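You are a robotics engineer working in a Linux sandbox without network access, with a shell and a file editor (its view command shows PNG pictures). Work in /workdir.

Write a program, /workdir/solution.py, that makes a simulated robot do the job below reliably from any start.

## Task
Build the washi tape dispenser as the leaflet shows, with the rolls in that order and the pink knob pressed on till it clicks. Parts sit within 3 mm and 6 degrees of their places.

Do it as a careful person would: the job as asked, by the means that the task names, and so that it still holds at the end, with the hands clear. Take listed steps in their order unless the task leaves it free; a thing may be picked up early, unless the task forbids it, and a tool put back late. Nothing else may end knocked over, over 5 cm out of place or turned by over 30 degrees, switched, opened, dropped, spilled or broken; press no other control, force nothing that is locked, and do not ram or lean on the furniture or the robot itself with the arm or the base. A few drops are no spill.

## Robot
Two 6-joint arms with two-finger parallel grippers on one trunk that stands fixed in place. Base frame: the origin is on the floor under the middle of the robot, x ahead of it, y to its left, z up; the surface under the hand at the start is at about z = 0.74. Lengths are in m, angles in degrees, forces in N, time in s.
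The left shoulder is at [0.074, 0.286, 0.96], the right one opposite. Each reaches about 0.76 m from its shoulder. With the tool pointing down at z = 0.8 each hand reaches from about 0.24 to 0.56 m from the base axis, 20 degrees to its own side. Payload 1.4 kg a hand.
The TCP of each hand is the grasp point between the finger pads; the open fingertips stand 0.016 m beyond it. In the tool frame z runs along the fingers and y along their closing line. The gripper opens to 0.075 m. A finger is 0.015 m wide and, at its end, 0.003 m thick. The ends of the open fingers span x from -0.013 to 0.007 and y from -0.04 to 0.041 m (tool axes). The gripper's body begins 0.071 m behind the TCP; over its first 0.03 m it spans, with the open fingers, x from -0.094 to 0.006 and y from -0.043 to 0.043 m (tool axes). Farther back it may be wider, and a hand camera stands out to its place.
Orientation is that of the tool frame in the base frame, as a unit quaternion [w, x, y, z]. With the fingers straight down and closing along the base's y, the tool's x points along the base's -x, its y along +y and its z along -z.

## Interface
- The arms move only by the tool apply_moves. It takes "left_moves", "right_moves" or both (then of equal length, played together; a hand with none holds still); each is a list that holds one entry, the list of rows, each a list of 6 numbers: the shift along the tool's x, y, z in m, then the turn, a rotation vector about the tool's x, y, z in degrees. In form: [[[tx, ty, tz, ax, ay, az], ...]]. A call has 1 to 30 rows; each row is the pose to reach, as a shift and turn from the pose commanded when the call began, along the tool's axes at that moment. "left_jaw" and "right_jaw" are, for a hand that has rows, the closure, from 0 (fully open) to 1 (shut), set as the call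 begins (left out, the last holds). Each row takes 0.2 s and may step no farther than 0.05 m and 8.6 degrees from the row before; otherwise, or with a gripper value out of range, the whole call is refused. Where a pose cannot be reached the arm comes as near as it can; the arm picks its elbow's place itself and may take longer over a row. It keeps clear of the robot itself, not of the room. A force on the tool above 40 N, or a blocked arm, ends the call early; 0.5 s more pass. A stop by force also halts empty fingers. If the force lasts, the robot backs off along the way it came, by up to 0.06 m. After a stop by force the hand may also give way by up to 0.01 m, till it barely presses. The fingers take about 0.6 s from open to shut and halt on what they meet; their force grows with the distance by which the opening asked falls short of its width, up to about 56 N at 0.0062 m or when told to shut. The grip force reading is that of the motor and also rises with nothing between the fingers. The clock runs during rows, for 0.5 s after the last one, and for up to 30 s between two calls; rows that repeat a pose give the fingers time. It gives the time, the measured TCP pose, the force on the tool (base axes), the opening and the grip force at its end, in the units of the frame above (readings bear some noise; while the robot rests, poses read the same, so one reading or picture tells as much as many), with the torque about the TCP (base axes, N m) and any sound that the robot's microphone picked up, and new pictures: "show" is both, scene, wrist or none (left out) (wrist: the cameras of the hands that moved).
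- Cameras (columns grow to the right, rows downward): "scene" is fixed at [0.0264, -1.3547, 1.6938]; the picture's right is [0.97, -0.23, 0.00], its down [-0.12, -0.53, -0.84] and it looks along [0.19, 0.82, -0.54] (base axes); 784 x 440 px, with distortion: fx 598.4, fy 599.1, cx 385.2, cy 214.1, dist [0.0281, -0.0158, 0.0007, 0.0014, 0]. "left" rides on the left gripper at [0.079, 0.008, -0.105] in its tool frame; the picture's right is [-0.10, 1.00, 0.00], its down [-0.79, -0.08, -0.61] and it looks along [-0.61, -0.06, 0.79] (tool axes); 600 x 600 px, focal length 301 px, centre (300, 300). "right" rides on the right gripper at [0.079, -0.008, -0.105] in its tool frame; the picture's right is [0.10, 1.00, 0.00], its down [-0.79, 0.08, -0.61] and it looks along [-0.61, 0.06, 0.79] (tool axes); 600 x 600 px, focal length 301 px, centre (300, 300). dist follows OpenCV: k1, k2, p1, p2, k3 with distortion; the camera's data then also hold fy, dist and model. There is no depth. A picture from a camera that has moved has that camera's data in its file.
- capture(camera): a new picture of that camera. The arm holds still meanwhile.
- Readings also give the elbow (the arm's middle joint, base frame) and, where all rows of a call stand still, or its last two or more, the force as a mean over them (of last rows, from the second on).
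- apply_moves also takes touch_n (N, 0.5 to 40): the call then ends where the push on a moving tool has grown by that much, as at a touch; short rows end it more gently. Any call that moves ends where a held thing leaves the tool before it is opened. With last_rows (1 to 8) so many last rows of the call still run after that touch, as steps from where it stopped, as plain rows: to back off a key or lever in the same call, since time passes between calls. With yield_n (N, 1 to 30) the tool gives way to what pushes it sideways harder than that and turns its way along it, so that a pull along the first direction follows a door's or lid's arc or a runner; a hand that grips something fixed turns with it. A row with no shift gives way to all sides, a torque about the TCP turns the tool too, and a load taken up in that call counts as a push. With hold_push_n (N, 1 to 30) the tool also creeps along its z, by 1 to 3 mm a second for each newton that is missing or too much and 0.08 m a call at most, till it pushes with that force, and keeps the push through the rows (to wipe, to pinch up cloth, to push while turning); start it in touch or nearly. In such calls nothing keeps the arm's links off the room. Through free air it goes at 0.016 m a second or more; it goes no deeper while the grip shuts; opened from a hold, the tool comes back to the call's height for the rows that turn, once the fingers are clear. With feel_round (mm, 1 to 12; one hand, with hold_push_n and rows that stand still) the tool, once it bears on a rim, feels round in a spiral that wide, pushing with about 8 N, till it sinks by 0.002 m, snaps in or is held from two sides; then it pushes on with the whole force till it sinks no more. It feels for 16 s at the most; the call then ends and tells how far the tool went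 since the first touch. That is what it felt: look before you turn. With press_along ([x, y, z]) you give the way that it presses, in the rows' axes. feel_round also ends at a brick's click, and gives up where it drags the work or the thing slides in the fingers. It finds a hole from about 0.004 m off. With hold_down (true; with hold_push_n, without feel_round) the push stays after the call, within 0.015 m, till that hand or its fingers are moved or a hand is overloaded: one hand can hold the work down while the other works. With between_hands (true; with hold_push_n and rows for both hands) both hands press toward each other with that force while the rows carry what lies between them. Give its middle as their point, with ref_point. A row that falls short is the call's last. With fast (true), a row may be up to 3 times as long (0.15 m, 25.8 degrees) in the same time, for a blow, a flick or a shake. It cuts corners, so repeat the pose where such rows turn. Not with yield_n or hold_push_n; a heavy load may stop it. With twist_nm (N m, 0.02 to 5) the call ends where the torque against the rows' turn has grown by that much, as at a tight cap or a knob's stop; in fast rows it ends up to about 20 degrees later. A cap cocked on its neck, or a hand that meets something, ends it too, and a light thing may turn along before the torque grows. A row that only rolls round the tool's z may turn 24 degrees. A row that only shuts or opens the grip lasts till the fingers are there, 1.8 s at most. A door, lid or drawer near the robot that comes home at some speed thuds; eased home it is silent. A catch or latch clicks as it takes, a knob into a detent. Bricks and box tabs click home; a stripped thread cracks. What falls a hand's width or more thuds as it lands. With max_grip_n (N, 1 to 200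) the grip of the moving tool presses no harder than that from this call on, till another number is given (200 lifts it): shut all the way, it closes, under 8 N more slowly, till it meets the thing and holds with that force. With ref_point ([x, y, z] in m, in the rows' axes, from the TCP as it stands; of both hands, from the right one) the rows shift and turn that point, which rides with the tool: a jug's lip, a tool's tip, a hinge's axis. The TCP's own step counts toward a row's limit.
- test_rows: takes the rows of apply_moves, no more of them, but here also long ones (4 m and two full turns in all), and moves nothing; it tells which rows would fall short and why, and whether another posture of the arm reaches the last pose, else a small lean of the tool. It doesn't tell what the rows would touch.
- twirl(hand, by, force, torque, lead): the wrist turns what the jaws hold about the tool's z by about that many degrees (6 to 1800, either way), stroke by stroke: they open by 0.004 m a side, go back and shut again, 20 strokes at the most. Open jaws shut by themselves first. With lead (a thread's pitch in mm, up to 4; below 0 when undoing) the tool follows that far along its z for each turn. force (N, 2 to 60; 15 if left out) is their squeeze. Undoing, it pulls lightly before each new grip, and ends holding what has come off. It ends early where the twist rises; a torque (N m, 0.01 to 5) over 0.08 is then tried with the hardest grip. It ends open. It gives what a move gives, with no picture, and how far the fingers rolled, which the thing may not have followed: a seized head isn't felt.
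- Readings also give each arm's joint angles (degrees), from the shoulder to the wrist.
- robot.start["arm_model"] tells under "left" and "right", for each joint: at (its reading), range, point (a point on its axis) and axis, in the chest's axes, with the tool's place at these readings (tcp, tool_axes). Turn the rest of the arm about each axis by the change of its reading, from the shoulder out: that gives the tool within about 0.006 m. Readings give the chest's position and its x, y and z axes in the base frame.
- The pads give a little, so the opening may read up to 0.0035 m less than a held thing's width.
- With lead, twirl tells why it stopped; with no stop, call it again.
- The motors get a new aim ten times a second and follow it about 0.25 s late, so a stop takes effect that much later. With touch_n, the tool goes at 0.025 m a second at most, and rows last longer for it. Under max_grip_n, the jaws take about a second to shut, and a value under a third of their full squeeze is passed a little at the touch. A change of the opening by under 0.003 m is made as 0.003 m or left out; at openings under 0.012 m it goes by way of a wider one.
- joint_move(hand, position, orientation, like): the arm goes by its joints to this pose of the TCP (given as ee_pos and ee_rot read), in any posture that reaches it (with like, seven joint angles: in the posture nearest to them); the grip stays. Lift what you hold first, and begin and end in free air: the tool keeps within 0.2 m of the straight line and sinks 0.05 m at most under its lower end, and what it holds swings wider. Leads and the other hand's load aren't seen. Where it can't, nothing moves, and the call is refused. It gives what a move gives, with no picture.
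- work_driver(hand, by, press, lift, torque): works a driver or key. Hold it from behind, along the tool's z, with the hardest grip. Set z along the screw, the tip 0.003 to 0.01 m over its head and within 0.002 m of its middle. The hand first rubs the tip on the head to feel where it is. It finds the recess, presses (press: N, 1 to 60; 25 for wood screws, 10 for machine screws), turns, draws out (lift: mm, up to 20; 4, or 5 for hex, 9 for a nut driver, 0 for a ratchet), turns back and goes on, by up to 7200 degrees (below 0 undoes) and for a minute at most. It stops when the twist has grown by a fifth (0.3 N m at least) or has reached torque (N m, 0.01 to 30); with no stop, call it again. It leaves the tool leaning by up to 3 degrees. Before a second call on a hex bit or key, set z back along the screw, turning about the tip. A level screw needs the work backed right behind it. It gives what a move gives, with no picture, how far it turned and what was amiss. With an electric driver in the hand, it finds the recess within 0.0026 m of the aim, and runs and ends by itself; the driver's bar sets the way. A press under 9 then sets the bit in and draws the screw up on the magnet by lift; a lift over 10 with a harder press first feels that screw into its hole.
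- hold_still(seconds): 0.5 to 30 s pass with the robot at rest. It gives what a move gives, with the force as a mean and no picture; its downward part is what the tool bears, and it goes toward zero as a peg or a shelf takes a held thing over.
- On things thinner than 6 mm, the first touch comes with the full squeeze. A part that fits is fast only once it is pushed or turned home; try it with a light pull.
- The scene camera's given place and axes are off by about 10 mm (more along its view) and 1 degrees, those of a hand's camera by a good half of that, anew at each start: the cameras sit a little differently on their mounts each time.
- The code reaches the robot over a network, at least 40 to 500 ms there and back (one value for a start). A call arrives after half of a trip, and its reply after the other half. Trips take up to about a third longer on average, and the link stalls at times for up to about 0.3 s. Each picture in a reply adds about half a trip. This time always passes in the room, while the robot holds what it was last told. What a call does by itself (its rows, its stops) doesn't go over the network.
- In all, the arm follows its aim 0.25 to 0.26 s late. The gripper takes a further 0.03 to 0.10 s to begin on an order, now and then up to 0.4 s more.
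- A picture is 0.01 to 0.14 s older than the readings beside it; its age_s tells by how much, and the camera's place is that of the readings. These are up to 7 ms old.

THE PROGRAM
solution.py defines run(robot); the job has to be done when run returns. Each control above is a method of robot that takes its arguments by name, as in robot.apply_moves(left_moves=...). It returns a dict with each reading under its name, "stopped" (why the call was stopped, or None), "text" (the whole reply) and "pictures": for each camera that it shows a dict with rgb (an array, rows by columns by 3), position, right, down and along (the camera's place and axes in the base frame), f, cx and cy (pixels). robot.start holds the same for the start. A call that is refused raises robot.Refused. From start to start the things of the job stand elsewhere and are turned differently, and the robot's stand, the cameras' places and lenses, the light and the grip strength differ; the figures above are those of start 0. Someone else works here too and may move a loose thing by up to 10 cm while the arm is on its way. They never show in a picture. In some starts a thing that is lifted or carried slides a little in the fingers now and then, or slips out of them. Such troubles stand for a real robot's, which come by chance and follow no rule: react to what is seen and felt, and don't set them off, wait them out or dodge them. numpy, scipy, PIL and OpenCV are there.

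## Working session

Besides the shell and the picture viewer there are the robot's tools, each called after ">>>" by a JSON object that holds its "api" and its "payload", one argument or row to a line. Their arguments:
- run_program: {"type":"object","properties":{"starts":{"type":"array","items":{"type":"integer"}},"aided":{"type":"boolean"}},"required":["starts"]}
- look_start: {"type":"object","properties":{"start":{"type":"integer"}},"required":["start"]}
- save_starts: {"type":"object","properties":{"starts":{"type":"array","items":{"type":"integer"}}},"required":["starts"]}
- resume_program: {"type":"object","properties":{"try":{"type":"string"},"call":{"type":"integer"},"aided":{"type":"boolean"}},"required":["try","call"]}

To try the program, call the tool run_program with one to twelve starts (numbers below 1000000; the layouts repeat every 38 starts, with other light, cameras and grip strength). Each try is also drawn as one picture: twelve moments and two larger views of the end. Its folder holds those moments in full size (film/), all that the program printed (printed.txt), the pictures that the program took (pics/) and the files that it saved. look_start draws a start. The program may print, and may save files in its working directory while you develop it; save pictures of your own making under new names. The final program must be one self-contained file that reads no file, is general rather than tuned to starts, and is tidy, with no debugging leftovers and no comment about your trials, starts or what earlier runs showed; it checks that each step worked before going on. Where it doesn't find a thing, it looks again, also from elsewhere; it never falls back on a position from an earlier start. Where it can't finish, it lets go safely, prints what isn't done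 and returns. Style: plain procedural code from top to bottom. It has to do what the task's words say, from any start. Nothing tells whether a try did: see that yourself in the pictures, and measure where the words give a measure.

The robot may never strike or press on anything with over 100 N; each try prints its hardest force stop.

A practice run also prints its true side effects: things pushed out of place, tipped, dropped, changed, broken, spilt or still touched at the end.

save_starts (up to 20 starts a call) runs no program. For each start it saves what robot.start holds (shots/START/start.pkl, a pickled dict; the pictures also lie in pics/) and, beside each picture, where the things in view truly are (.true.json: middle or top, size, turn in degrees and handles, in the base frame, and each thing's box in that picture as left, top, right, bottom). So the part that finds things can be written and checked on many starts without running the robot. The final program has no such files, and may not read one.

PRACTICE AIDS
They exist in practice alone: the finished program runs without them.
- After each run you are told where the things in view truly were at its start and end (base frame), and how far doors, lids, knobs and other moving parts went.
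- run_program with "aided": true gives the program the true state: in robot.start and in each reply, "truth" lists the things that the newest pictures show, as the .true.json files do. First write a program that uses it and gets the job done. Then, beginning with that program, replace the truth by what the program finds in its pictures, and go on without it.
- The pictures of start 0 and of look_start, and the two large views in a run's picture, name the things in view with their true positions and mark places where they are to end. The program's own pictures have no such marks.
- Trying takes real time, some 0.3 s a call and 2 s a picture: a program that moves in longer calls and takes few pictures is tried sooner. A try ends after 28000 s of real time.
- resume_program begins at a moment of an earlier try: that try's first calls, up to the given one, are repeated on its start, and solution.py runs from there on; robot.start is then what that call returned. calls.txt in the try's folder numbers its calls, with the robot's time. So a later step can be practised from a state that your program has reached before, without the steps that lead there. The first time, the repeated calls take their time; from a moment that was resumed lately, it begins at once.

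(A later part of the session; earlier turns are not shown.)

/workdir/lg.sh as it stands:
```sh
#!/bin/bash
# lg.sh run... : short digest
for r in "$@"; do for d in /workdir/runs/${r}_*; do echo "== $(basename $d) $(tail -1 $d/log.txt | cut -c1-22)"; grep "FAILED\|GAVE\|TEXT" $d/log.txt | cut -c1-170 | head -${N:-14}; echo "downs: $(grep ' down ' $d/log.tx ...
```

>>> {"api": "run_program", "payload": {
  "starts": [114,131,133,137,147,117,134,146,149,119,124,140]
}}

```text
start 114: the program ran to its end; ended at 896 s after 402 calls; force stops 0; side effects: none; picture: runs/037_start114/film.png
truly, at the start (base frame, m): dispenser cheek middle [0.29, 0.2, 0.773], turned -90.0 degrees; dispenser cheek middle [0.29, -0.14, 0.773], turned -90.0 degrees; patterned roll middle [0.322, -0.294, 0.753], turned 170.0 degrees; patterned roll middle [0.538, 0.149, 0.753], turned 106.0 degrees; patterned roll middle [0.514, -0.215, 0.753], turned -54.0 degrees; patterned roll middle [0.483, 0.283, 0.753], turned -63.0 degrees; patterned roll middle [0.497, -0.133, 0.753], turned -130.0 degrees; patterned roll middle [0.325, 0.295, 0.753], turned 110.0 degrees; dowel middle [0.263, 0.031, 0.767], turned 0.0 degrees; tear bar middle [0.382, 0.202, 0.762], turned 88.0 degrees; end knob middle [0.208, 0.025, 0.753], turned 154.0 degrees; taping board middle [0.38, 0.03, 0.751], turned -90.0 degrees; dispenser base middle [0.426, 0.03, 0.76], turned -90.0 degrees; tape dispenser leaflet middle [0.699, -0.06, 0.873], turned -86.0 degrees
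truly, at the end (base frame, m): dispenser cheek middle [0.441, 0.102, 0.777], turned -90.0 degrees; dispenser cheek middle [0.441, -0.043, 0.777], turned -90.0 degrees; patterned roll middle [0.44, 0.082, 0.784], turned -2.0 degrees; patterned roll middle [0.441, 0.061, 0.784], turned -1.0 degrees; patterned roll middle [0.441, 0.04, 0.784], turned 179.0 degrees; patterned roll middle [0.44, 0.02, 0.784], turned -1.0 degrees; patterned roll middle [0.439, -0.002, 0.784], turned 179.0 degrees; patterned roll middle [0.441, -0.022, 0.784], turned 1.0 degrees; dowel middle [0.442, 0.033, 0.783], turned 0.0 degrees; tear bar middle [0.394, 0.029, 0.766], turned 90.0 degrees; end knob middle [0.441, -0.059, 0.783], turned 0.0 degrees

start 131: the program ran to its end; ended at 879 s after 429 calls; force stops 0; side effects: none; picture: runs/037_start131/film.png
truly, at the start (base frame, m): dispenser cheek middle [0.34, 0.2, 0.773], turned -90.0 degrees; dispenser cheek middle [0.34, -0.14, 0.773], turned -90.0 degrees; patterned roll middle [0.586, -0.183, 0.753], turned -173.0 degrees; patterned roll middle [0.35, 0.355, 0.753], turned 2.0 degrees; patterned roll middle [0.53, -0.257, 0.753], turned -19.0 degrees; patterned roll middle [0.524, 0.201, 0.753], turned 153.0 degrees; patterned roll middle [0.49, -0.169, 0.753], turned 26.0 degrees; patterned roll middle [0.498, 0.395, 0.753], turned -145.0 degrees; dowel middle [0.313, 0.031, 0.767], turned 0.0 degrees; tear bar middle [0.224, -0.22, 0.747], turned 63.0 degrees; end knob middle [0.318, -0.321, 0.755], turned -58.0 degrees; taping board middle [0.43, 0.03, 0.751], turned -90.0 degrees; dispenser base middle [0.476, 0.03, 0.76], turned -90.0 degrees
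truly, at the end (base frame, m): dispenser cheek middle [0.491, 0.102, 0.777], turned -90.0 degrees; dispenser cheek middle [0.491, -0.044, 0.777], turned -90.0 degrees; patterned roll middle [0.491, 0.082, 0.784], turned 179.0 degrees; patterned roll middle [0.491, 0.061, 0.784], turned 179.0 degrees; patterned roll middle [0.491, 0.04, 0.784], turned 179.0 degrees; patterned roll middle [0.49, 0.019, 0.784], turned 178.0 degrees; patterned roll middle [0.491, -0.003, 0.784], turned 180.0 degrees; patterned roll middle [0.49, -0.024, 0.784], turned 0.0 degrees; dowel middle [0.49, 0.033, 0.783], turned 0.0 degrees; tear bar middle [0.444, 0.029, 0.766], turned -90.0 degrees; end knob middle [0.49, -0.059, 0.783], turned 180.0 degrees

start 133: the program ran to its end; ended at 952 s after 451 calls; force stops 0; side effects: none; picture: runs/037_start133/film.png
truly, at the start (base frame, m): dispenser cheek middle [0.34, 0.25, 0.773], turned -90.0 degrees; dispenser cheek middle [0.34, -0.09, 0.773], turned -90.0 degrees; patterned roll middle [0.255, -0.226, 0.752], turned -62.0 degrees; patterned roll middle [0.361, 0.304, 0.753], turned -84.0 degrees; patterned roll middle [0.439, -0.217, 0.753], turned -5.0 degrees; patterned roll middle [0.442, 0.215, 0.753], turned -104.0 degrees; patterned roll middle [0.547, -0.067, 0.753], turned 104.0 degrees; patterned roll middle [0.368, 0.422, 0.753], turned -151.0 degrees; dowel middle [0.313, 0.081, 0.767], turned 0.0 degrees; tear bar middle [0.235, 0.227, 0.747], turned 96.0 degrees; end knob middle [0.429, -0.043, 0.755], turned 3.0 degrees; taping board middle [0.43, 0.08, 0.751], turned -90.0 degrees; dispenser base middle [0.476, 0.08, 0.76], turned -90.0 degrees
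truly, at the end (base frame, m): dispenser cheek middle [0.491, 0.152, 0.777], turned -90.0 degrees; dispenser cheek middle [0.491, 0.007, 0.777], turned -90.0 degrees; patterned roll middle [0.492, 0.133, 0.784], turned 180.0 degrees; patterned roll middle [0.49, 0.112, 0.784], turned 180.0 degrees; patterned roll middle [0.491, 0.09, 0.784], turned 178.0 degrees; patterned roll middle [0.491, 0.069, 0.784], turned 179.0 degrees; patterned roll middle [0.49, 0.048, 0.784], turned 0.0 degrees; patterned roll middle [0.49, 0.027, 0.784], turned 180.0 degrees; dowel middle [0.492, 0.083, 0.784], turned 0.0 degrees; tear bar middle [0.444, 0.08, 0.766], turned 90.0 degrees; end knob middle [0.492, -0.009, 0.783], turned 180.0 degrees

start 137: the program ran to its end; ended at 1109 s after 560 calls; force stops 0; side effects: none; picture: runs/037_start137/film.png
truly, at the start (base frame, m): dispenser cheek middle [0.49, 0.25, 0.773], turned -90.0 degrees; dispenser cheek middle [0.49, -0.09, 0.773], turned -90.0 degrees; patterned roll middle [0.561, -0.187, 0.753], turned -62.0 degrees; patterned roll middle [0.565, 0.446, 0.753], turned -137.0 degrees; patterned roll middle [0.619, -0.27, 0.753], turned 7.0 degrees; patterned roll middle [0.72, 0.106, 0.753], turned 118.0 degrees; patterned roll middle [0.433, -0.166, 0.753], turned 33.0 degrees; patterned roll middle [0.736, 0.304, 0.753], turned 133.0 degrees; dowel middle [0.463, 0.081, 0.767], turned 0.0 degrees; tear bar middle [0.52, 0.158, 0.762], turned 103.0 degrees; end knob middle [0.468, -0.234, 0.755], turned -42.0 degrees
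truly, at the end (base frame, m): dispenser cheek middle [0.643, 0.151, 0.777], turned -91.0 degrees; dispenser cheek middle [0.642, 0.005, 0.777], turned -91.0 degrees; patterned roll middle [0.643, 0.13, 0.785], turned 179.0 degrees; patterned roll middle [0.642, 0.11, 0.784], turned 178.0 degrees; patterned roll middle [0.643, 0.088, 0.785], turned 180.0 degrees; patterned roll middle [0.642, 0.067, 0.785], turned 178.0 degrees; patterned roll middle [0.642, 0.046, 0.785], turned -1.0 degrees; patterned roll middle [0.642, 0.025, 0.784], turned 179.0 degrees; dowel middle [0.643, 0.082, 0.783], turned -1.0 degrees; tear bar middle [0.596, 0.078, 0.766], turned 90.0 degrees; end knob middle [0.642, -0.01, 0.783], turned 179.0 degrees

start 147: the program ran to its end; ended at 919 s after 408 calls; force stops 0; side effects: none; picture: runs/037_start147/film.png
truly, at the start (base frame, m): dispenser cheek middle [0.39, 0.25, 0.773], turned -90.0 degrees; dispenser cheek middle [0.39, -0.09, 0.773], turned -90.0 degrees; patterned roll middle [0.622, 0.011, 0.753], turned -89.0 degrees; patterned roll middle [0.585, 0.426, 0.753], turned -130.0 degrees; patterned roll middle [0.381, -0.209, 0.753], turned -158.0 degrees; patterned roll middle [0.487, 0.373, 0.753], turned 98.0 degrees; patterned roll middle [0.577, -0.097, 0.753], turned -1.0 degrees; patterned roll middle [0.491, 0.442, 0.753], turned 96.0 degrees; dowel middle [0.363, 0.081, 0.767], turned 0.0 degrees; tear bar middle [0.394, 0.327, 0.762], turned 56.0 degrees; end knob middle [0.451, -0.095, 0.755], turned 107.0 degrees; taping board middle [0.48, 0.08, 0.751], turned -90.0 degrees; dispenser base middle [0.526, 0.08, 0.76], turned -90.0 degrees
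truly, at the end (base frame, m): dispenser cheek middle [0.539, 0.153, 0.777], turned -91.0 degrees; dispenser cheek middle [0.536, 0.008, 0.777], turned -91.0 degrees; patterned roll middle [0.539, 0.133, 0.784], turned 177.0 degrees; patterned roll middle [0.537, 0.112, 0.784], turned 178.0 degrees; patterned roll middle [0.538, 0.09, 0.784], turned -2.0 degrees; patterned roll middle [0.538, 0.07, 0.784], turned -1.0 degrees; patterned roll middle [0.537, 0.049, 0.784], turned 177.0 degrees; patterned roll middle [0.535, 0.028, 0.784], turned 178.0 degrees; dowel middle [0.537, 0.083, 0.784], turned -2.0 degrees; tear bar middle [0.49, 0.081, 0.766], turned -92.0 degrees; end knob middle [0.535, -0.008, 0.783], turned -2.0 degrees

start 117: the program ran to its end; ended at 808 s after 395 calls; force stops 0; side effects: none; picture: runs/037_start117/film.png
truly, at the start (base frame, m): dispenser cheek middle [0.39, 0.15, 0.773], turned -90.0 degrees; dispenser cheek middle [0.39, -0.19, 0.773], turned -90.0 degrees; patterned roll middle [0.627, -0.295, 0.753], turned -110.0 degrees; patterned roll middle [0.553, 0.132, 0.753], turned -96.0 degrees; patterned roll middle [0.448, -0.328, 0.753], turned -94.0 degrees; patterned roll middle [0.617, 0.205, 0.753], turned -177.0 degrees; patterned roll middle [0.466, -0.176, 0.753], turned -29.0 degrees; patterned roll middle [0.639, 0.091, 0.753], turned -7.0 degrees; dowel middle [0.363, -0.019, 0.767], turned 0.0 degrees; tear bar middle [0.535, -0.192, 0.762], turned -100.0 degrees; end knob middle [0.373, -0.325, 0.755], turned -177.0 degrees; taping board middle [0.48, -0.02, 0.751], turned -90.0 degrees; dispenser base middle [0.526, -0.02, 0.76], turned -90.0 degrees
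truly, at the end (base frame, m): dispenser cheek middle [0.54, 0.052, 0.777], turned -90.0 degrees; dispenser cheek middle [0.541, -0.093, 0.777], turned -90.0 degrees; patterned roll middle [0.539, 0.032, 0.784], turned 178.0 degrees; patterned roll middle [0.54, 0.011, 0.784], turned -1.0 degrees; patterned roll middle [0.54, -0.01, 0.784], turned 179.0 degrees; patterned roll middle [0.541, -0.031, 0.784], turned 178.0 degrees; patterned roll middle [0.54, -0.052, 0.784], turned -2.0 degrees; patterned roll middle [0.54, -0.072, 0.784], turned 180.0 degrees; dowel middle [0.541, -0.017, 0.784], turned 0.0 degrees; tear bar middle [0.493, -0.02, 0.766], turned -90.0 degrees; end knob middle [0.541, -0.109, 0.783], turned 0.0 degrees

start 134: the program ran to its end; ended at 737 s after 377 calls; force stops 0; side effects: none; picture: runs/037_start134/film.png
truly, at the start (base frame, m): dispenser cheek middle [0.34, 0.2, 0.773], turned -90.0 degrees; dispenser cheek middle [0.34, -0.14, 0.773], turned -90.0 degrees; patterned roll middle [0.517, -0.24, 0.753], turned -54.0 degrees; patterned roll middle [0.578, 0.156, 0.753], turned 174.0 degrees; patterned roll middle [0.539, -0.316, 0.753], turned -35.0 degrees; patterned roll middle [0.514, 0.33, 0.753], turned 116.0 degrees; patterned roll middle [0.312, -0.295, 0.753], turned 168.0 degrees; patterned roll middle [0.359, 0.272, 0.753], turned -131.0 degrees; dowel middle [0.313, 0.031, 0.767], turned 0.0 degrees; tear bar middle [0.468, -0.141, 0.762], turned -147.0 degrees; end knob middle [0.573, -0.043, 0.755], turned 43.0 degrees; taping board middle [0.43, 0.03, 0.751], turned -90.0 degrees; dispenser base middle [0.476, 0.03, 0.76], turned -90.0 degrees
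truly, at the end (base frame, m): dispenser cheek middle [0.491, 0.102, 0.777], turned -90.0 degrees; dispenser cheek middle [0.49, -0.043, 0.777], turned -90.0 degrees; patterned roll middle [0.49, 0.082, 0.784], turned 179.0 degrees; patterned roll middle [0.49, 0.061, 0.784], turned 178.0 degrees; patterned roll middle [0.49, 0.04, 0.784], turned 179.0 degrees; patterned roll middle [0.491, 0.019, 0.784], turned -180.0 degrees; patterned roll middle [0.489, -0.003, 0.784], turned 0.0 degrees; patterned roll middle [0.489, -0.023, 0.784], turned 180.0 degrees; dowel middle [0.491, 0.033, 0.784], turned -1.0 degrees; tear bar middle [0.443, 0.03, 0.766], turned -90.0 degrees; end knob middle [0.49, -0.059, 0.783], turned 179.0 degrees

start 146: the program ran to its end; ended at 815 s after 391 calls; force stops 0; side effects: none; picture: runs/037_start146/film.png
truly, at the start (base frame, m): dispenser cheek middle [0.34, 0.15, 0.773], turned -90.0 degrees; dispenser cheek middle [0.34, -0.19, 0.773], turned -90.0 degrees; patterned roll middle [0.297, -0.377, 0.753], turned 163.0 degrees; patterned roll middle [0.272, 0.239, 0.753], turned -8.0 degrees; patterned roll middle [0.439, -0.22, 0.753], turned -160.0 degrees; patterned roll middle [0.566, 0.29, 0.753], turned -86.0 degrees; patterned roll middle [0.3, -0.261, 0.753], turned 136.0 degrees; patterned roll middle [0.569, 0.02, 0.753], turned 7.0 degrees; dowel middle [0.313, -0.019, 0.767], turned 0.0 degrees; tear bar middle [0.491, 0.108, 0.762], turned -11.0 degrees; end knob middle [0.587, -0.274, 0.755], turned 127.0 degrees; taping board middle [0.43, -0.02, 0.751], turned -90.0 degrees; dispenser base middle [0.476, -0.02, 0.76], turned -90.0 degrees
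truly, at the end (base frame, m): dispenser cheek middle [0.491, 0.052, 0.777], turned -90.0 degrees; dispenser cheek middle [0.491, -0.094, 0.777], turned -90.0 degrees; patterned roll middle [0.49, 0.032, 0.785], turned 0.0 degrees; patterned roll middle [0.491, 0.011, 0.784], turned 180.0 degrees; patterned roll middle [0.491, -0.01, 0.784], turned 0.0 degrees; patterned roll middle [0.489, -0.031, 0.785], turned -2.0 degrees; patterned roll middle [0.489, -0.052, 0.784], turned -1.0 degrees; patterned roll middle [0.491, -0.073, 0.784], turned -180.0 degrees; dowel middle [0.491, -0.017, 0.784], turned 0.0 degrees; tear bar middle [0.443, -0.021, 0.766], turned -90.0 degrees; end knob middle [0.491, -0.109, 0.783], turned 0.0 degrees

start 149: the program ran to its end; ended at 898 s after 397 calls; force stops 0; side effects: none; picture: runs/037_start149/film.png
truly, at the start (base frame, m): dispenser cheek middle [0.34, 0.15, 0.773], turned -90.0 degrees; dispenser cheek middle [0.34, -0.19, 0.773], turned -90.0 degrees; patterned roll middle [0.337, -0.252, 0.753], turned -160.0 degrees; patterned roll middle [0.396, 0.343, 0.753], turned -3.0 degrees; patterned roll middle [0.257, -0.289, 0.752], turned 69.0 degrees; patterned roll middle [0.292, 0.201, 0.753], turned 9.0 degrees; patterned roll middle [0.475, -0.348, 0.753], turned 121.0 degrees; patterned roll middle [0.381, 0.246, 0.753], turned 138.0 degrees; dowel middle [0.313, -0.019, 0.767], turned 0.0 degrees; tear bar middle [0.525, 0.098, 0.762], turned 5.0 degrees; end knob middle [0.566, -0.228, 0.755], turned -107.0 degrees; taping board middle [0.43, -0.02, 0.751], turned -90.0 degrees; dispenser base middle [0.476, -0.02, 0.76], turned -90.0 degrees
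truly, at the end (base frame, m): dispenser cheek middle [0.491, 0.052, 0.777], turned -90.0 degrees; dispenser cheek middle [0.491, -0.093, 0.777], turned -90.0 degrees; patterned roll middle [0.489, 0.032, 0.784], turned 0.0 degrees; patterned roll middle [0.49, 0.011, 0.785], turned 179.0 degrees; patterned roll middle [0.491, -0.01, 0.784], turned 179.0 degrees; patterned roll middle [0.491, -0.031, 0.784], turned 179.0 degrees; patterned roll middle [0.49, -0.052, 0.784], turned -1.0 degrees; patterned roll middle [0.491, -0.072, 0.784], turned 0.0 degrees; dowel middle [0.491, -0.017, 0.784], turned 0.0 degrees; tear bar middle [0.443, -0.02, 0.766], turned -90.0 degrees; end knob middle [0.492, -0.109, 0.783], turned -180.0 degrees

start 119: the program ran to its end; ended at 1436 s after 617 calls; force stops 0; side effects: none; picture: runs/037_start119/film.png
truly, at the start (base frame, m): dispenser cheek middle [0.29, 0.3, 0.773], turned -90.0 degrees; dispenser cheek middle [0.29, -0.04, 0.773], turned -90.0 degrees; patterned roll middle [0.205, -0.135, 0.752], turned -87.0 degrees; patterned roll middle [0.413, 0.368, 0.753], turned 81.0 degrees; patterned roll middle [0.516, -0.04, 0.753], turned -37.0 degrees; patterned roll middle [0.519, 0.238, 0.753], turned -10.0 degrees; patterned roll middle [0.538, -0.146, 0.753], turned -120.0 degrees; patterned roll middle [0.53, 0.408, 0.753], turned -114.0 degrees; dowel middle [0.263, 0.131, 0.767], turned 0.0 degrees; tear bar middle [0.325, 0.13, 0.762], turned -90.0 degrees; end knob middle [0.294, -0.134, 0.755], turned -105.0 degrees; taping board middle [0.38, 0.13, 0.751], turned -90.0 degrees; dispenser base middle [0.426, 0.13, 0.76], turned -90.0 degrees; tape dispenser leaflet middle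 [0.67, 0.115, 0.873], turned -91.0 degrees
truly, at the end (base frame, m): dispenser cheek middle [0.447, 0.198, 0.777], turned -92.0 degrees; dispenser cheek middle [0.443, 0.052, 0.777], turned -92.0 degrees; patterned roll middle [0.446, 0.178, 0.785], turned -1.0 degrees; patterned roll middle [0.446, 0.157, 0.785], turned 177.0 degrees; patterned roll middle [0.446, 0.135, 0.784], turned 178.0 degrees; patterned roll middle [0.445, 0.115, 0.784], turned 178.0 degrees; patterned roll middle [0.444, 0.094, 0.785], turned -2.0 degrees; patterned roll middle [0.444, 0.073, 0.784], turned 178.0 degrees; dowel middle [0.446, 0.129, 0.784], turned -1.0 degrees; tear bar middle [0.398, 0.127, 0.766], turned -92.0 degrees; end knob middle [0.444, 0.037, 0.783], turned 179.0 degrees; taping board middle [0.381, 0.129, 0.751], turned -90.0 degrees; dispenser base middle [0.431, 0.126, 0.76], turned -92.0 degrees

start 124: the program ran to its end; ended at 724 s after 382 calls; force stops 0; side effects: none; picture: runs/037_start124/film.png
truly, at the start (base frame, m): dispenser cheek middle [0.39, 0.3, 0.773], turned -90.0 degrees; dispenser cheek middle [0.39, -0.04, 0.773], turned -90.0 degrees; patterned roll middle [0.595, -0.135, 0.753], turned -56.0 degrees; patterned roll middle [0.522, 0.271, 0.753], turned -39.0 degrees; patterned roll middle [0.471, -0.229, 0.753], turned -70.0 degrees; patterned roll middle [0.512, 0.446, 0.753], turned 22.0 degrees; patterned roll middle [0.483, -0.05, 0.753], turned 109.0 degrees; patterned roll middle [0.637, 0.334, 0.753], turned -147.0 degrees; dowel middle [0.363, 0.131, 0.767], turned 0.0 degrees; tear bar middle [0.374, -0.091, 0.762], turned 174.0 degrees; end knob middle [0.619, 0.005, 0.755], turned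 -176.0 degrees; taping board middle [0.48, 0.13, 0.751], turned -90.0 degrees; dispenser base middle [0.526, 0.13, 0.76], turned -90.0 degrees
truly, at the end (base frame, m): dispenser cheek middle [0.541, 0.203, 0.777], turned -90.0 degrees; dispenser cheek middle [0.541, 0.057, 0.777], turned -90.0 degrees; patterned roll middle [0.539, 0.183, 0.784], turned 180.0 degrees; patterned roll middle [0.541, 0.161, 0.784], turned -2.0 degrees; patterned roll middle [0.541, 0.141, 0.784], turned -179.0 degrees; patterned roll middle [0.541, 0.119, 0.784], turned -1.0 degrees; patterned roll middle [0.541, 0.098, 0.784], turned -2.0 degrees; patterned roll middle [0.54, 0.077, 0.784], turned -180.0 degrees; dowel middle [0.541, 0.133, 0.784], turned 0.0 degrees; tear bar middle [0.494, 0.13, 0.766], turned 90.0 degrees; end knob middle [0.541, 0.042, 0.783], turned -180.0 degrees

start 140: the program ran to its end; ended at 724 s after 373 calls; force stops 0; side effects: none; picture: runs/037_start140/film.png
truly, at the start (base frame, m): dispenser cheek middle [0.39, 0.3, 0.773], turned -90.0 degrees; dispenser cheek middle [0.39, -0.04, 0.773], turned -90.0 degrees; patterned roll middle [0.478, -0.091, 0.753], turned -157.0 degrees; patterned roll middle [0.465, 0.371, 0.753], turned 116.0 degrees; patterned roll middle [0.634, -0.117, 0.753], turned 47.0 degrees; patterned roll middle [0.43, 0.236, 0.753], turned 87.0 degrees; patterned roll middle [0.618, -0.017, 0.753], turned -26.0 degrees; patterned roll middle [0.559, 0.48, 0.753], turned 44.0 degrees; dowel middle [0.363, 0.131, 0.767], turned 0.0 degrees; tear bar middle [0.305, 0.158, 0.756], turned 88.0 degrees; end knob middle [0.375, -0.195, 0.755], turned 25.0 degrees; taping board middle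 [0.48, 0.13, 0.751], turned -90.0 degrees; dispenser base middle [0.526, 0.13, 0.76], turned -90.0 degrees
truly, at the end (base frame, m): dispenser cheek middle [0.54, 0.203, 0.777], turned -90.0 degrees; dispenser cheek middle [0.541, 0.057, 0.777], turned -90.0 degrees; patterned roll middle [0.541, 0.182, 0.784], turned -2.0 degrees; patterned roll middle [0.54, 0.161, 0.784], turned 178.0 degrees; patterned roll middle [0.54, 0.14, 0.784], turned -1.0 degrees; patterned roll middle [0.541, 0.12, 0.784], turned 0.0 degrees; patterned roll middle [0.54, 0.098, 0.784], turned 179.0 degrees; patterned roll middle [0.541, 0.077, 0.784], turned 0.0 degrees; dowel middle [0.541, 0.134, 0.784], turned 0.0 degrees; tear bar middle [0.494, 0.13, 0.766], turned 90.0 degrees; end knob middle [0.541, 0.042, 0.783], turned -180.0 degrees; taping board middle [0.48, 0.13, 0.751], turned -90.0 degrees
```

```bash
cd /workdir && ls runs/037_start119 | grep -v '^v[0-9]\|^state' ; N=30 ./lg.sh 037
```

```text
calls.txt
film
film.png
log.txt
moves.txt
pics
printed.txt
solution.py
== 037_start114 [398 888s 1184r] STATE
[277 638s 838r] FAILED the purple is not where it was
[375 840s 1121r] TEXT left ['heard: snap']
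[375 840s 1121r] TEXT right ['heard: snap']
downs: lef lef lef rig rig red ora yel gre blu pur bar  pecks 1 dowel 8
== 037_start117 [391 800s 1068r] STATE
[177 376s 503r] TEXT left ['stopped in row 11 (left hand): the held thing left the tool; the commanded pose is now the measured one']
[177 376s 503r] FAILED the green slipped out of the fingers
[206 437s 564r] TEXT right ['stopped in row 4 (right hand): the held thing left the tool; the commanded pose is now the measured one']
[206 437s 564r] FAILED the green slipped out of the fingers
[368 756s 1006r] TEXT left ['heard: snap']
[368 756s 1006r] TEXT right ['heard: snap']
downs: lef rig red ora yel gre blu pur bar  pecks 1 dowel 8
== 037_start119 [613 1428s 2341r] STAT
[439 1027s 1636r] FAILED the knob does not click on
[456 1057s 1678r] FAILED the knob is not where it was
[469 1090s 1704r] FAILED the knob lies the other way round
[548 1296s 2147r] FAILED the knob does not click on
[589 1380s 2272r] TEXT left ['heard: snap']
[589 1380s 2272r] TEXT right ['heard: snap']
downs: lef rig rig red ora yel gre blu pur bar  pecks 13 dowel 16
== 037_start124 [378 718s 969r] STATE 
[355 674s 902r] TEXT left ['heard: snap']
[355 674s 902r] TEXT right ['heard: snap']
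downs: lef rig red ora yel gre blu pur bar  pecks 1 dowel 8
== 037_start131 [425 872s 1188r] STATE
[194 416s 557r] TEXT left ['stopped in row 4 (left hand): the held thing left the tool; the commanded pose is now the measured one']
[194 416s 557r] FAILED the green slipped out of the fingers
[275 592s 768r] FAILED the purple is not where it was
[372 765s 1053r] TEXT left ['heard: snap']
[372 765s 1053r] TEXT right ['heard: snap']
[382 789s 1087r] FAILED the bar is not where it was
downs: lef rig red ora yel gre blu pur bar  pecks 1 dowel 11
== 037_start133 [447 944s 1243r] STATE
[126 268s 358r] FAILED the orange is not where it was
[357 738s 978r] TEXT left ['heard: snap']
[357 738s 978r] TEXT right ['heard: snap']
[371 767s 1015r] FAILED the fingers do not get round the bar
[394 812s 1068r] FAILED the bar is not where it was
downs: lef lef rig red ora yel gre blu pur bar  pecks 1 dowel 8
== 037_start134 [373 730s 1000r] STATE
[347 684s 930r] TEXT left ['heard: snap']
[347 684s 930r] TEXT right ['heard: snap']
downs: lef rig red ora yel gre blu pur bar  pecks 1 dowel 8
== 037_start137 [556 1102s 1621r] STAT
[401 821s 1109r] FAILED the dowel does not go through
[524 1048s 1543r] TEXT left ['heard: snap', 'stopped in row 8 (left hand): the arm was blocked; the commanded pose is now the measured one']
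[525 1048s 1546r] TEXT right ['heard: snap', 'stopped in row 8 (left hand): the arm was blocked; the commanded pose is now the measured one']
downs: lef rig red ora yel gre blu pur bar  pecks 4 dowel 44
== 037_start140 [369 718s 1002r] STATE
[82 167s 229r] FAILED the red is not where it was
[346 677s 942r] TEXT left ['heard: snap']
[346 677s 942r] TEXT right ['heard: snap']
downs: lef rig red ora yel gre blu pur bar  pecks 1 dowel 9
== 037_start146 [387 808s 1135r] STATE
[271 589s 791r] FAILED the purple is not where it was
[364 763s 1071r] TEXT left ['heard: snap']
[364 763s 1071r] TEXT right ['heard: snap']
downs: lef rig red ora yel gre blu pur bar  pecks 1 dowel 8
== 037_start147 [404 911s 1236r] STATE
[94 200s 269r] FAILED the right cheek is not in its place
[380 859s 1173r] TEXT left ['heard: snap']
[380 859s 1173r] TEXT right ['heard: snap']
downs: lef rig rig red ora yel gre blu pur bar  pecks 4 dowel 8
== 037_start149 [393 890s 1131r] STATE
[143 341s 436r] FAILED the yellow is not where it was
[153 364s 456r] TEXT right ["right hand out of reach, approached as far as the arm can: row 11 (row 11: the arm would meet the robot's body; short by 0.003 m and 5.0 degr
[156 370s 463r] TEXT right ["right hand out of reach, approached as far as the arm can: row 1 (row 1: the arm would meet the robot's body; short by 0.007 m and 6.0 degree
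[157 370s 464r] FAILED out of reach
[331 757s 939r] FAILED the knob is not where it was
[370 838s 1065r] TEXT left ['heard: snap']
[370 838s 1065r] TEXT right ['heard: snap']
downs: lef rig red ora yel gre blu pur bar  pecks 1 dowel 8
```

```bash
cd /workdir && awk -F'[][ ]' '$2>=375 && $2<=595' runs/037_start119/log.txt | grep -v "VIEW\|measure\|agreed" | grep "peck\|push\|FAILED\|plan\|grip\|width\|STATE" | cut -c1-150 | head -90
```

```text
[375 838s 1144r] grip knob 0.74 [-0.12 -0.04 -0.78 -0.38  0.55  0.44]
[375 838s 1144r] grip wide knob 0.82 [-0.17  0.01 -0.97 -0.3   3.86  0.33]
[378 849s 1172r] peck 0 [-1.12 -3.92 -3.42] -0.97
[379 852s 1179r] push 8 [-2.31 -2.21 -1.96] [-1.2  9.5  3.5] [-1.1 -8.4  0.5]
[380 854s 1184r] push 12 [-2.81 -1.17 -1.9 ] [-1.6 13.1  5.3] [  0.8 -12.    0. ]
[381 857s 1189r] push 16 [-3.33 -0.39 -2.13] [-1.6 16.3  4.1] [ -0.3 -16.2   0.1]
[382 859s 1195r] push 20 [-3.88  0.18 -2.66] [-3.3 19.3  6. ] [  0.  -19.4   1.5]
[383 862s 1201r] push 24 [-4.35  1.14 -2.18] [-2.5 23.9  6.5] [  0.4 -21.6   1.3]
[384 864s 1207r] push 28 [-4.24  2.16 -1.8 ] [-3.1 26.4  6.5] [ -0.3 -26.    1.6]
[385 866s 1213r] push 32 [-4.66  3.32 -1.26] [-1.6 28.7  6.1] [ -0.3 -28.5   2.2]
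[388 876s 1237r] grip knob 0.81 [-0.64 -0.07 -0.55 -0.39  1.7   0.53]
[388 876s 1237r] grip wide knob 0.81 [-0.63 -0.06 -0.55 -0.38  2.12  0.52]
[391 887s 1262r] peck 2 [ 0.48 -4.15 -2.56] -1.27
[392 890s 1269r] push 8 [-0.29 -2.16 -1.5 ] [-0.6  8.8  1.1] [ 0.3 -7.1  0.1]
[393 892s 1275r] push 12 [-0.51 -1.61 -1.82] [-1.8 12.   3.3] [  0.6 -12.   -0.6]
[394 895s 1281r] push 16 [-1.1  -0.98 -2.04] [-1.1 14.8  4.3] [  0.1 -15.4   1.9]
[395 897s 1287r] push 20 [-1.3  -0.22 -2.15] [-0.8 19.6  3.6] [ -0.2 -18.4   0.4]
[396 900s 1294r] push 24 [-1.94  0.31 -2.78] [-1.8 23.1  5.6] [  0.4 -21.3   0.2]
[397 902s 1300r] push 28 [-2.15  1.71 -2.4 ] [-1.1 26.5  4.7] [  0.3 -25.3   1.6]
[398 905s 1306r] push 32 [-2.14  2.44 -2.42] [-1.7 30.1  5.9] [  0.2 -28.6   0.8]
[401 914s 1329r] grip knob 0.5 [ 0.12 -0.11 -1.01 -0.28 -2.09  0.42]
[401 914s 1329r] grip wide knob 0.64 [ 3.22  0.03 -6.15 -0.46 -2.99  0.68]
[404 925s 1354r] peck -2 [-1.99 -3.51 -1.07] -1.25
[405 928s 1361r] push 8 [-3.52 -1.58 -0.14] [-1.6  9.3  2.6] [ 0.3 -8.5  0.2]
[406 931s 1367r] push 12 [-3.5  -0.87  0.15] [-0.2 11.9  2.3] [  0.3 -12.    1.8]
[407 933s 1373r] push 16 [-3.74 -0.19  0.12] [-0.5 15.6  3.4] [ -0.3 -15.1   1.4]
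[408 936s 1379r] push 20 [-3.5   0.58  0.88] [-2.  20.2  5.5] [  0.7 -19.1   2.1]
[409 938s 1385r] push 24 [-4.47  3.62  3.46] [-0.6 20.   4. ] [  0.2 -21.4   1.3]
[410 941s 1393r] push 28 [-4.43  4.91  3.91] [-0.5 24.6  3.1] [ -0.2 -25.4   2.5]
[411 943s 1400r] push 32 [-4.03  6.63  4.66] [-1.1 28.6  5.3] [  0.7 -26.8   3.2]
[414 952s 1425r] grip knob 0.23 [-0.05 -0.17  0.38 -0.06 -0.28  0.08]
[414 952s 1425r] grip wide knob 0.33 [  0.58  -0.31  -1.68  -0.21 -12.84   0.27]
[417 964s 1458r] peck 3.5 [ 2.88 -2.38 -0.35] -7.01
[418 967s 1468r] push 8 [0.64 1.63 2.16] [0.4 5.1 2.2] [ 0.  -6.7  1.1]
[419 969s 1475r] push 12 [0.22 3.23 3.12] [-1.   9.5  0.8] [ -0.3 -10.3   1.4]
[420 972s 1481r] push 16 [0.12 4.35 3.6 ] [-0.5 13.6  2.6] [  0.1 -13.7   2.7]
[421 974s 1487r] push 20 [0.04 5.44 4.47] [-1.6 17.   3.2] [ -0.3 -18.3   3.1]
[422 976s 1495r] push 24 [0.11 6.58 5.34] [-0.6 21.8  4.4] [  1.  -21.5   3.6]
[423 979s 1501r] push 28 [0.15 7.79 6.31] [-0.2 24.2  4.3] [ -0.6 -23.6   4.3]
[424 981s 1507r] push 32 [0.45 9.61 7.46] [-1.1 28.4  5.4] [  1.3 -25.4   3.6]
[428 992s 1538r] grip knob 0.21 [ 0.12 -0.15  0.27  0.07 -0.42 -0.09]
[428 992s 1538r] grip wide knob 0.23 [ 1.13 -0.14  0.13 -0.07 -6.68  0.09]
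[431 1003s 1569r] peck -3.5 [-4.91 -2.15 -0.56] -6.87
[432 1006s 1578r] push 8 [-7.28  2.41  1.98] [-0.3  5.2  2.5] [ 0.3 -6.7 -0.1]
[433 1008s 1584r] push 12 [-7.52  3.44  2.85] [-0.2 10.   1.6] [  0.1 -11.    2.8]
[434 1011s 1591r] push 16 [-7.73  4.63  3.52] [-0.4 14.2  3.2] [ -0.7 -15.    1.9]
[435 1013s 1597r] push 20 [-8.12  5.95  4.19] [-0.4 17.4  2.8] [  0.  -17.1   1.9]
[436 1016s 1604r] push 24 [-8.05  6.84  4.65] [ 0.  21.5  3.5] [ -0.3 -20.6   4. ]
[437 1018s 1611r] push 28 [-8.18  8.27  5.12] [-1.4 23.8  3.6] [ -0.5 -22.7   2.6]
[438 1021s 1618r] push 32 [-7.99 10.66  6.24] [-0.9 28.5  5.4] [  1.6 -24.8   3.5]
[439 1027s 1636r] FAILED the knob does not click on
[450 1048s 1666r] grip knob 0.19 [ 0.1  -0.15  0.09  0.12  0.02 -0.16]
[450 1048s 1666r] grip wide knob 0.3 [-0.7  -0.44 -3.42  0.14 -7.32 -0.18]
[453 1052s 1674r] plan knob right 8 0.18 3.96 None
[456 1057s 1678r] FAILED the knob is not where it was
[466 1079s 1696r] plan knob right 8 1.4 3.96 None
[469 1090s 1704r] FAILED the knob lies the other way round
[472 1094s 1708r] plan knob right 9 0.31 9.26 [ 340.   -210.    760.25    0.      0.    180.  ]
[477 1107s 1718r] width 27.4 28.5
[481 1118s 1733r] grip knob 0.86 [ 0.09  0.46  0.77  0.1  -0.19  0.07]
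[481 1118s 1733r] grip wide knob 0.83 [-0.07  0.46  0.94  0.09  0.2   0.07]
[484 1122s 1740r] plan knob right 8 1.71 3.96 None
[489 1134s 1752r] width 27.4 28.5
[493 1146s 1770r] grip knob 0.87 [ 0.51  0.54 -0.55 -0.18  0.52  0.25]
[493 1146s 1770r] grip wide knob 0.85 [ 0.67  0.53 -0.76 -0.2   0.61  0.27]
[504 1165s 1802r] grip knob 0.83 [ 0.12  0.09 -0.12 -0.05  0.07  0.07]
[504 1165s 1802r] grip wide knob 0.83 [ 0.26  0.08 -0.35 -0.04 -0.26  0.05]
[507 1176s 1829r] peck 0 [  4.29 -12.63  -9.27] -0.09
[509 1179s 1835r] grip knob 0.82 [ 0.08 -0.05 -0.13 -0.   -0.17  0.  ]
[509 1179s 1835r] grip wide knob 0.83 [ 0.12 -0.03 -0.2   0.   -0.24 -0.  ]
[512 1191s 1861r] peck 0 [  3.54 -11.31  -8.37] -0.12
[514 1193s 1867r] grip knob 0.83 [-0.03  0.04  0.05  0.01 -0.05 -0.01]
[514 1193s 1867r] grip wide knob 0.83 [ 0.06  0.02 -0.11  0.01 -0.32 -0.02]
[517 1205s 1892r] peck 2 [  5.03 -10.5   -9.07] -0.14
[519 1208s 1898r] grip knob 0.83 [-0.03 -0.02  0.06 -0.04  0.2   0.05]
[519 1208s 1898r] grip wide knob 0.82 [ 0.03 -0.02 -0.05 -0.02  0.06  0.03]
[522 1219s 1928r] peck -2 [  1.49 -11.04  -8.3 ] -0.04
[524 1222s 1935r] grip knob 0.83 [-0.02  0.01  0.04  0.03 -0.05 -0.04]
[524 1222s 1935r] grip wide knob 0.83 [ 0.06  0.01 -0.12  0.04 -0.37 -0.05]
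[527 1233s 1968r] peck 3.5 [ 2.6  -3.67 -5.89] -0.91
[528 1236s 1978r] push 8 [-1.59  0.84 -4.67] [-0.8  8.7  3.2] [ 0.4 -5.7 -0.6]
[529 1239s 1985r] push 12 [-2.08  1.67 -4.26] [-1.8 13.2  3.8] [ 0.9 -9.7 -1.1]
[530 1241s 1992r] push 16 [-2.59  2.84 -3.79] [-1.1 17.5  4.5] [ -0.1 -12.6   0. ]
[531 1244s 1999r] push 20 [-2.99  3.83 -3.11] [-0.6 20.6  4.3] [  1.2 -16.8   1.5]
[532 1246s 2006r] push 24 [-3.4   5.17 -2.82] [-1.9 24.4  4.3] [  0.5 -19.6   0.4]
[533 1249s 2013r] push 28 [-3.94  6.3  -1.94] [-2.7 27.2  6.5] [ -0.5 -23.3   1.5]
[534 1251s 2021r] push 32 [-4.58  8.19 -1.19] [-2.8 30.4  6.8] [  0.4 -27.6   1.8]
[537 1260s 2051r] grip knob 0.78 [-1.24 -0.14 -0.62 -0.81  3.07  1.1 ]
[537 1260s 2051r] grip wide knob 0.84 [-1.24 -0.24 -0.48 -0.98  4.01  1.39]
[540 1272s 2086r] peck -3.5 [-4.53 -3.92 -5.5 ] -3.81
```

```bash
cd /workdir && cat show.py; grep "dowel at\|FAILED\|plan dowel\|grip dowel" runs/037_start137/log.txt | cut -c1-140 | head -64
```

```text
import sys,pickle,cv2,numpy as np,os
# show.py run cols scale n[:x0,y0,x1,y1] ...
run,cols,sc=sys.argv[1],int(sys.argv[2]),float(sys.argv[3]); ims=[]
for a in sys.argv[4:]:
    n,*c=a.split(':'); raw=n.endswith('r'); n=int(n.rstrip('r')); im=cv2.imread(f'runs/{run}/v{n:03d}.jpg'); im=(255*(im/255.)**0.75).astype(np.uint8)
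    im=cv2.resize(im,None,fx=sc,fy=sc,interpolation=cv2.INTER_CUBIC if sc>1 else cv2.INTER_AREA)
    if os.path.exists(f'runs/{run}/v{n:03d}.fit') and not raw:
        f=open(f'runs/{run}/v{n:03d}.fit','rb')
        while True:
            try: uv,good=pickle.load(f)
            except EOFError: break
            for u,g in zip(uv,good): cv2.circle(im,tuple(((599.5-u)*sc*16-8).astype(int).tolist()),12 if sc>1 else 6,(0,255,0) if g else (0,0,255),-1,cv2.LINE_AA,4)
    if c:
        x0,y0,x1,y1=[int(int(v)*sc) for v in c[0].split(',')]; im=im[y0:y1,x0:x1].copy()
    cv2.putText(im,str(n),(4,18),0,0.6,(255,255,0),2); ims.append(im)
H=max(i.shape[0] for i in ims); W=max(i.shape[1] for i in ims)
ims=[cv2.copyMakeBorder(i,0,H-i.shape[0],0,W-i.shape[1],0) for i in ims]
while len(ims)%cols: ims.append(0*ims[0])
cv2.imwrite('v/m.jpg',np.vstack([np.hstack(ims[i:i+cols]) for i in range(0,len(ims),cols)]),[1,90])
[322 698s 864r] plan dowel left 1 0.27 2.47 None
[336 726s 893r] grip dowel 0.56 [-0.81 -0.1  -1.05  0.36 -0.05  0.55]
[338 730s 899r] grip dowel 0.8 [ 0.12  0.04 -0.3   0.04  0.07  0.06]
[341 734s 904r] grip dowel 0.74 [ 0.06 -0.04 -0.1   0.03 -0.05  0.05]
[341 734s 904r] dowel at 0.16 [ -5.71 162.03   0.31   0.01   0.33   0.25] [ 0.5 -0.4 -1.5]
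[343 737s 911r] dowel at 0.14 [ -1.65 154.69  -5.98   1.85   0.32   0.3 ] [-0.2  3.4 -1. ]
[346 741s 921r] dowel at 0.14 [ -0.27 150.5   -1.35   0.78   0.41   0.58] [-0.9  3.   0.4]
[349 746s 932r] dowel at 0.14 [ -0.5  150.4   -1.58   0.74  -0.08   0.45] [-0.5  2.1 -0.2]
[352 750s 941r] dowel at 0.14 [ -2.17 142.12   1.     0.54  -0.24   0.28] [ 0.3  1.5 -0.4]
[354 753s 947r] dowel at 0.11 [ -1.37 111.03   0.22  -0.07  -0.2    0.25] [ 0.5 -0.3 -1. ]
[356 756s 954r] dowel at 0.08 [-1.59 78.28 -0.04  0.01  0.52 -0.15] [ 0.3  0.6 -1. ]
[358 759s 961r] dowel at 0.05 [-1.17 52.58 -0.3  -0.3  -0.63 -0.04] [-1.   0.1  0.4]
[360 762s 969r] dowel at 0.02 [-0.7  22.29  0.24  0.49  0.93 -0.4 ] [-0.4 -0.1 -1.4]
[362 765s 976r] dowel at 0.01 [ 0.14 14.19 -0.4   0.16  0.11 -0.07] [-1.   0.8  1.6]
[364 767s 984r] dowel at -0.0 [ 2.59  7.7  -1.5   0.33 -0.18 -0.09] [-4.1  2.6  2.8]
[367 772s 994r] dowel at -0.0 [-0.38  5.21  0.13  0.16 -0.09 -0.11] [-1.1  2.9  1. ]
[370 776s 1004r] dowel at -0.0 [ 0.91  7.59 -0.58 -0.3   0.1  -0.12] [-4.3  2.2  2.6]
[373 780s 1015r] dowel at -0.0 [-0.18  6.4  -0.23  0.66 -0.18  0.23] [-2.9  2.4  1.8]
[376 785s 1025r] dowel at -0.0 [ 2.56  8.   -2.08  1.   -0.64  0.55] [-3.4  1.3  2.5]
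[379 789s 1035r] dowel at -0.0 [-0.3   4.97 -0.54  0.64 -0.19  0.11] [-2.5  2.4  1.4]
[382 794s 1046r] dowel at -0.0 [ 0.1   3.16 -0.72 -0.04  0.35 -0.41] [-3.5  2.5  2.7]
[385 798s 1057r] dowel at -0.0 [ 0.43  3.78 -0.49 -0.29 -0.08 -0.2 ] [-3.2  2.6  1.2]
[388 802s 1067r] dowel at -0.0 [ 0.63  3.59 -1.01  0.17 -0.02 -0.19] [-3.8  2.6  3.2]
[391 806s 1078r] dowel at -0.0 [ 0.67  3.97 -0.69  0.29  0.04  0.13] [-2.8  2.1  1.4]
[394 811s 1088r] dowel at -0.0 [ 0.6   4.2   0.16  0.23 -0.36  0.62] [-2.5  2.4  1.5]
[397 815s 1097r] dowel at -0.0 [ 1.57  3.88 -0.76 -0.02  0.27  0.59] [-1.6  2.4  2.2]
[400 820s 1105r] dowel at -0.0 [ 0.28  2.55 -0.87  0.1  -0.07 -0.48] [-1.6  1.   0.2]
[401 821s 1109r] FAILED the dowel does not go through
[408 837s 1133r] grip dowel 0.66 [ 0.12 -0.19  0.6  -0.3  -0.17 -0.44]
[411 841s 1138r] plan dowel left 2 0.24 2.55 None
[419 855s 1154r] grip dowel 0.68 [0.28 0.43 1.78 0.02 0.09 0.03]
[421 858s 1158r] grip dowel 0.83 [ 0.01 -0.05 -0.05 -0.03 -0.   -0.03]
[424 862s 1163r] grip dowel 0.74 [ 0.04 -0.   -0.14 -0.04  0.08 -0.04]
[424 862s 1163r] dowel at 0.16 [ -5.64 161.43  -1.16   0.19   0.24   0.72] [ 0.6  0.4 -1.3]
[426 865s 1169r] dowel at 0.14 [ -2.07 155.7   -3.68   1.86   0.62   0.81] [ 1.4  3.2 -0.3]
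[429 870s 1178r] dowel at 0.14 [ -1.91 157.05  -3.36   1.7    0.48   0.39] [ 0.6  2.5 -0.1]
[432 875s 1187r] dowel at 0.14 [ -2.64 157.88  -3.76   1.89   0.62   0.62] [ 0.6  3.1 -0.5]
[435 880s 1195r] dowel at 0.14 [ -2.21 158.14  -4.48   2.31   0.6    0.6 ] [ 0.8  3.1 -1. ]
[438 884s 1204r] dowel at 0.14 [ -2.79 158.52  -4.53   2.27   0.68   0.6 ] [0.6 3.  0.4]
[441 889s 1213r] dowel at 0.14 [ -0.77 158.43  -7.17   2.34   0.87   0.54] [ 0.7  3.  -0.5]
[444 894s 1223r] dowel at 0.14 [  2.34 142.33  -2.08   0.51   0.32  -0.16] [ 1.4  0.7 -0.5]
[446 897s 1230r] dowel at 0.11 [  0.85 108.32  -2.81   0.12  -0.82  -0.18] [ 0.8 -0.4 -0.1]
[448 900s 1236r] dowel at 0.08 [-1.01 84.49 -3.31  0.22  0.21  0.43] [ 1.1  1.1 -1. ]
[451 904s 1245r] dowel at 0.08 [-0.77 80.19 -2.91  0.42  0.1   0.1 ] [ 1.8  0.7 -1.3]
[453 907s 1251r] dowel at 0.05 [-0.63 51.67 -1.85  0.87 -0.31 -0.22] [ 0.5 -0.6 -0.7]
[455 910s 1257r] dowel at 0.02 [-0.85 25.22 -1.02  0.51  0.55 -0.32] [-0.2  0.4  0.9]
[457 913s 1262r] dowel at 0.01 [ 0.05 13.49 -1.41  0.3   0.15 -0.12] [-0.4  0.5  0.8]
[459 915s 1268r] dowel at -0.0 [ 1.12  3.7  -2.62  0.98 -0.18 -0.09] [0.1 0.9 1.5]
[462 920s 1276r] dowel at -0.0 [ 1.36  4.06 -2.92  1.18 -0.44  0.62] [-1.4  0.7  0.9]
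[465 924s 1285r] dowel at -0.0 [ 1.07  3.51 -2.61  0.97  0.41  0.33] [-0.2  0.7  0.4]
[468 928s 1295r] dowel at -0.0 [ 1.41  4.78 -2.44  0.81 -0.03  0.53] [-2.   1.   1.7]
[471 932s 1304r] dowel at -0.0 [ 1.06  5.17 -2.32  0.65  0.08  0.23] [-1.2  1.3  1.5]
[474 937s 1314r] dowel at -0.0 [ 0.76  2.68 -2.19  0.91 -0.    0.34] [ 0.9  0.3 -0.3]
[477 941s 1323r] dowel at -0.0 [ 0.85  1.55 -2.25  0.84 -0.18  0.35] [-0.3 -0.5 -0.8]
```

```bash
cd /workdir && awk -F'[][ ]' '$2>=352 && $2<=430' runs/037_start119/log.txt | grep -v "push" | cut -c1-130 | head -64
```

```text
[355 788s 1037r] VIEW 99 left
[355 788s 1037r] base 0.93 [-0.43  0.37 -1.13  0.79  0.04 -0.67]
[355 788s 1037r] measure dowel 0.65 0.34 0.95 [-1.67  0.   -0.53] [ 0.26  6.61 -0.13]
[362 799s 1054r] VIEW 100 right
[362 799s 1054r] base 0.77 [-1.41 -1.49  0.67  0.13 -0.21  0.19]
[362 799s 1054r] base wide 0.77 [-1.42 -1.49  0.69  0.15 -0.21  0.2 ]
[362 799s 1054r] grip knob 0.79 [ 0.23  0.09 -0.37 -0.17 -0.03  0.2 ]
[362 799s 1054r] grip wide knob 0.73 [ 0.58  0.08 -1.02 -0.15  0.37  0.18]
[365 810s 1081r] peck 0 [-2.38 -3.39 -4.17] -0.01
[375 838s 1144r] VIEW 101 right
[375 838s 1144r] base 0.93 [ 1.67 -0.35  0.17  0.25 -0.22 -0.19]
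[375 838s 1144r] grip knob 0.74 [-0.12 -0.04 -0.78 -0.38  0.55  0.44]
[375 838s 1144r] grip wide knob 0.82 [-0.17  0.01 -0.97 -0.3   3.86  0.33]
[378 849s 1172r] peck 0 [-1.12 -3.92 -3.42] -0.97
[388 876s 1237r] VIEW 102 right
[388 876s 1237r] base 0.91 [ 0.55 -0.43 -0.04 -0.61 -0.1  -0.3 ]
[388 876s 1237r] grip knob 0.81 [-0.64 -0.07 -0.55 -0.39  1.7   0.53]
[388 876s 1237r] grip wide knob 0.81 [-0.63 -0.06 -0.55 -0.38  2.12  0.52]
[391 887s 1262r] peck 2 [ 0.48 -4.15 -2.56] -1.27
[401 914s 1329r] VIEW 103 right
[401 914s 1329r] base 0.81 [ 0.56  0.16  0.19  0.42  0.34 -0.05]
[401 914s 1329r] grip knob 0.5 [ 0.12 -0.11 -1.01 -0.28 -2.09  0.42]
[401 914s 1329r] grip wide knob 0.64 [ 3.22  0.03 -6.15 -0.46 -2.99  0.68]
[404 925s 1354r] peck -2 [-1.99 -3.51 -1.07] -1.25
[414 952s 1425r] VIEW 104 right
[414 952s 1425r] base 0.77 [-0.26 -1.31 -0.24 -0.01 -0.13 -0.2 ]
[414 952s 1425r] base wide 0.77 [-0.26 -1.31 -0.24 -0.01 -0.12 -0.2 ]
[414 952s 1425r] grip knob 0.23 [-0.05 -0.17  0.38 -0.06 -0.28  0.08]
[414 952s 1425r] grip wide knob 0.33 [  0.58  -0.31  -1.68  -0.21 -12.84   0.27]
[417 964s 1458r] peck 3.5 [ 2.88 -2.38 -0.35] -7.01
[427 990s 1535r] still moving [-0.04 -0.13 -0.13  0.54  0.12  0.09]
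[428 992s 1538r] VIEW 105 right
[428 992s 1538r] base 0.79 [ 0.48  0.23  0.02  0.07 -0.04  0.01]
[428 992s 1538r] grip knob 0.21 [ 0.12 -0.15  0.27  0.07 -0.42 -0.09]
[428 992s 1538r] grip wide knob 0.23 [ 1.13 -0.14  0.13 -0.07 -6.68  0.09]
```

```bash
cd /workdir && python3 show.py 037_start119 3 1.6 100:150,120,450,400 101:150,120,450,400 102:150,120,450,400 103:150,120,450,400 104:150,120,450,400 99:150,120,450,400; awk -F'[][ ]' '$2>=330 && $2<=354' runs/037_start119/log.txt | cut -c1-130 | head -30
```

```text
[330 738s 968r] VIEW 93 left
[330 738s 968r] base 0.79 [ 0.2   0.13  0.34 -0.08 -0.03  0.  ]
[330 738s 968r] dowel at 0.02 [-0.76 23.51 -1.02  0.13  0.19  0.22] [ 0.4  0.6 -0.4]
[332 740s 974r] VIEW 94 left
[332 740s 975r] base 0.82 [-0.17  0.2  -0.34 -0.05  0.08 -0.07]
[332 740s 975r] dowel at 0.01 [ 1.06 11.62 -0.45  0.25 -0.06  0.27] [ 0.1  0.  -0.6]
[334 743s 982r] VIEW 95 left
[334 743s 982r] base 0.97 [ 0.69 -0.81  1.4  -0.81 -0.18  0.39]
[334 743s 982r] dowel at -0.0 [-0.06  3.28 -2.47  1.09  0.22  0.06] [ 0.1  1.9 -0.9]
[337 747s 991r] VIEW 96 left
[337 747s 991r] base 0.97 [ 0.13  0.11  0.1  -0.19 -0.03  0.12]
[337 747s 991r] dowel at -0.0 [ 0.88  2.47 -2.4   0.75  0.27  0.37] [0.  2.  0.4]
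[339 750s 994r] STATE 339
[339 750s 996r] plan knob right 7 0.76 3.37 None
[343 762s 1005r] still moving [-0.02 -0.16  0.31 -0.52  0.04 -0.18]
[344 764s 1006r] VIEW 97 right
[344 764s 1007r] measure knob 1.0 1.0 0.97 [ 0.77 -0.25 -0.01] [ 0.1  -1.55  0.91]
[345 765s 1008r] at grasp [ 0.57  0.75 -0.41  0.17  0.13 -0.05]
[346 767s 1011r] width 27.4 28.5
[350 779s 1025r] VIEW 98 right
[350 779s 1025r] grip knob 0.82 [ 0.57  0.51 -0.3  -0.07  0.17  0.09]
[350 779s 1025r] grip wide knob 0.8 [ 1.37  0.54 -1.74 -0.09  1.    0.1 ]
```

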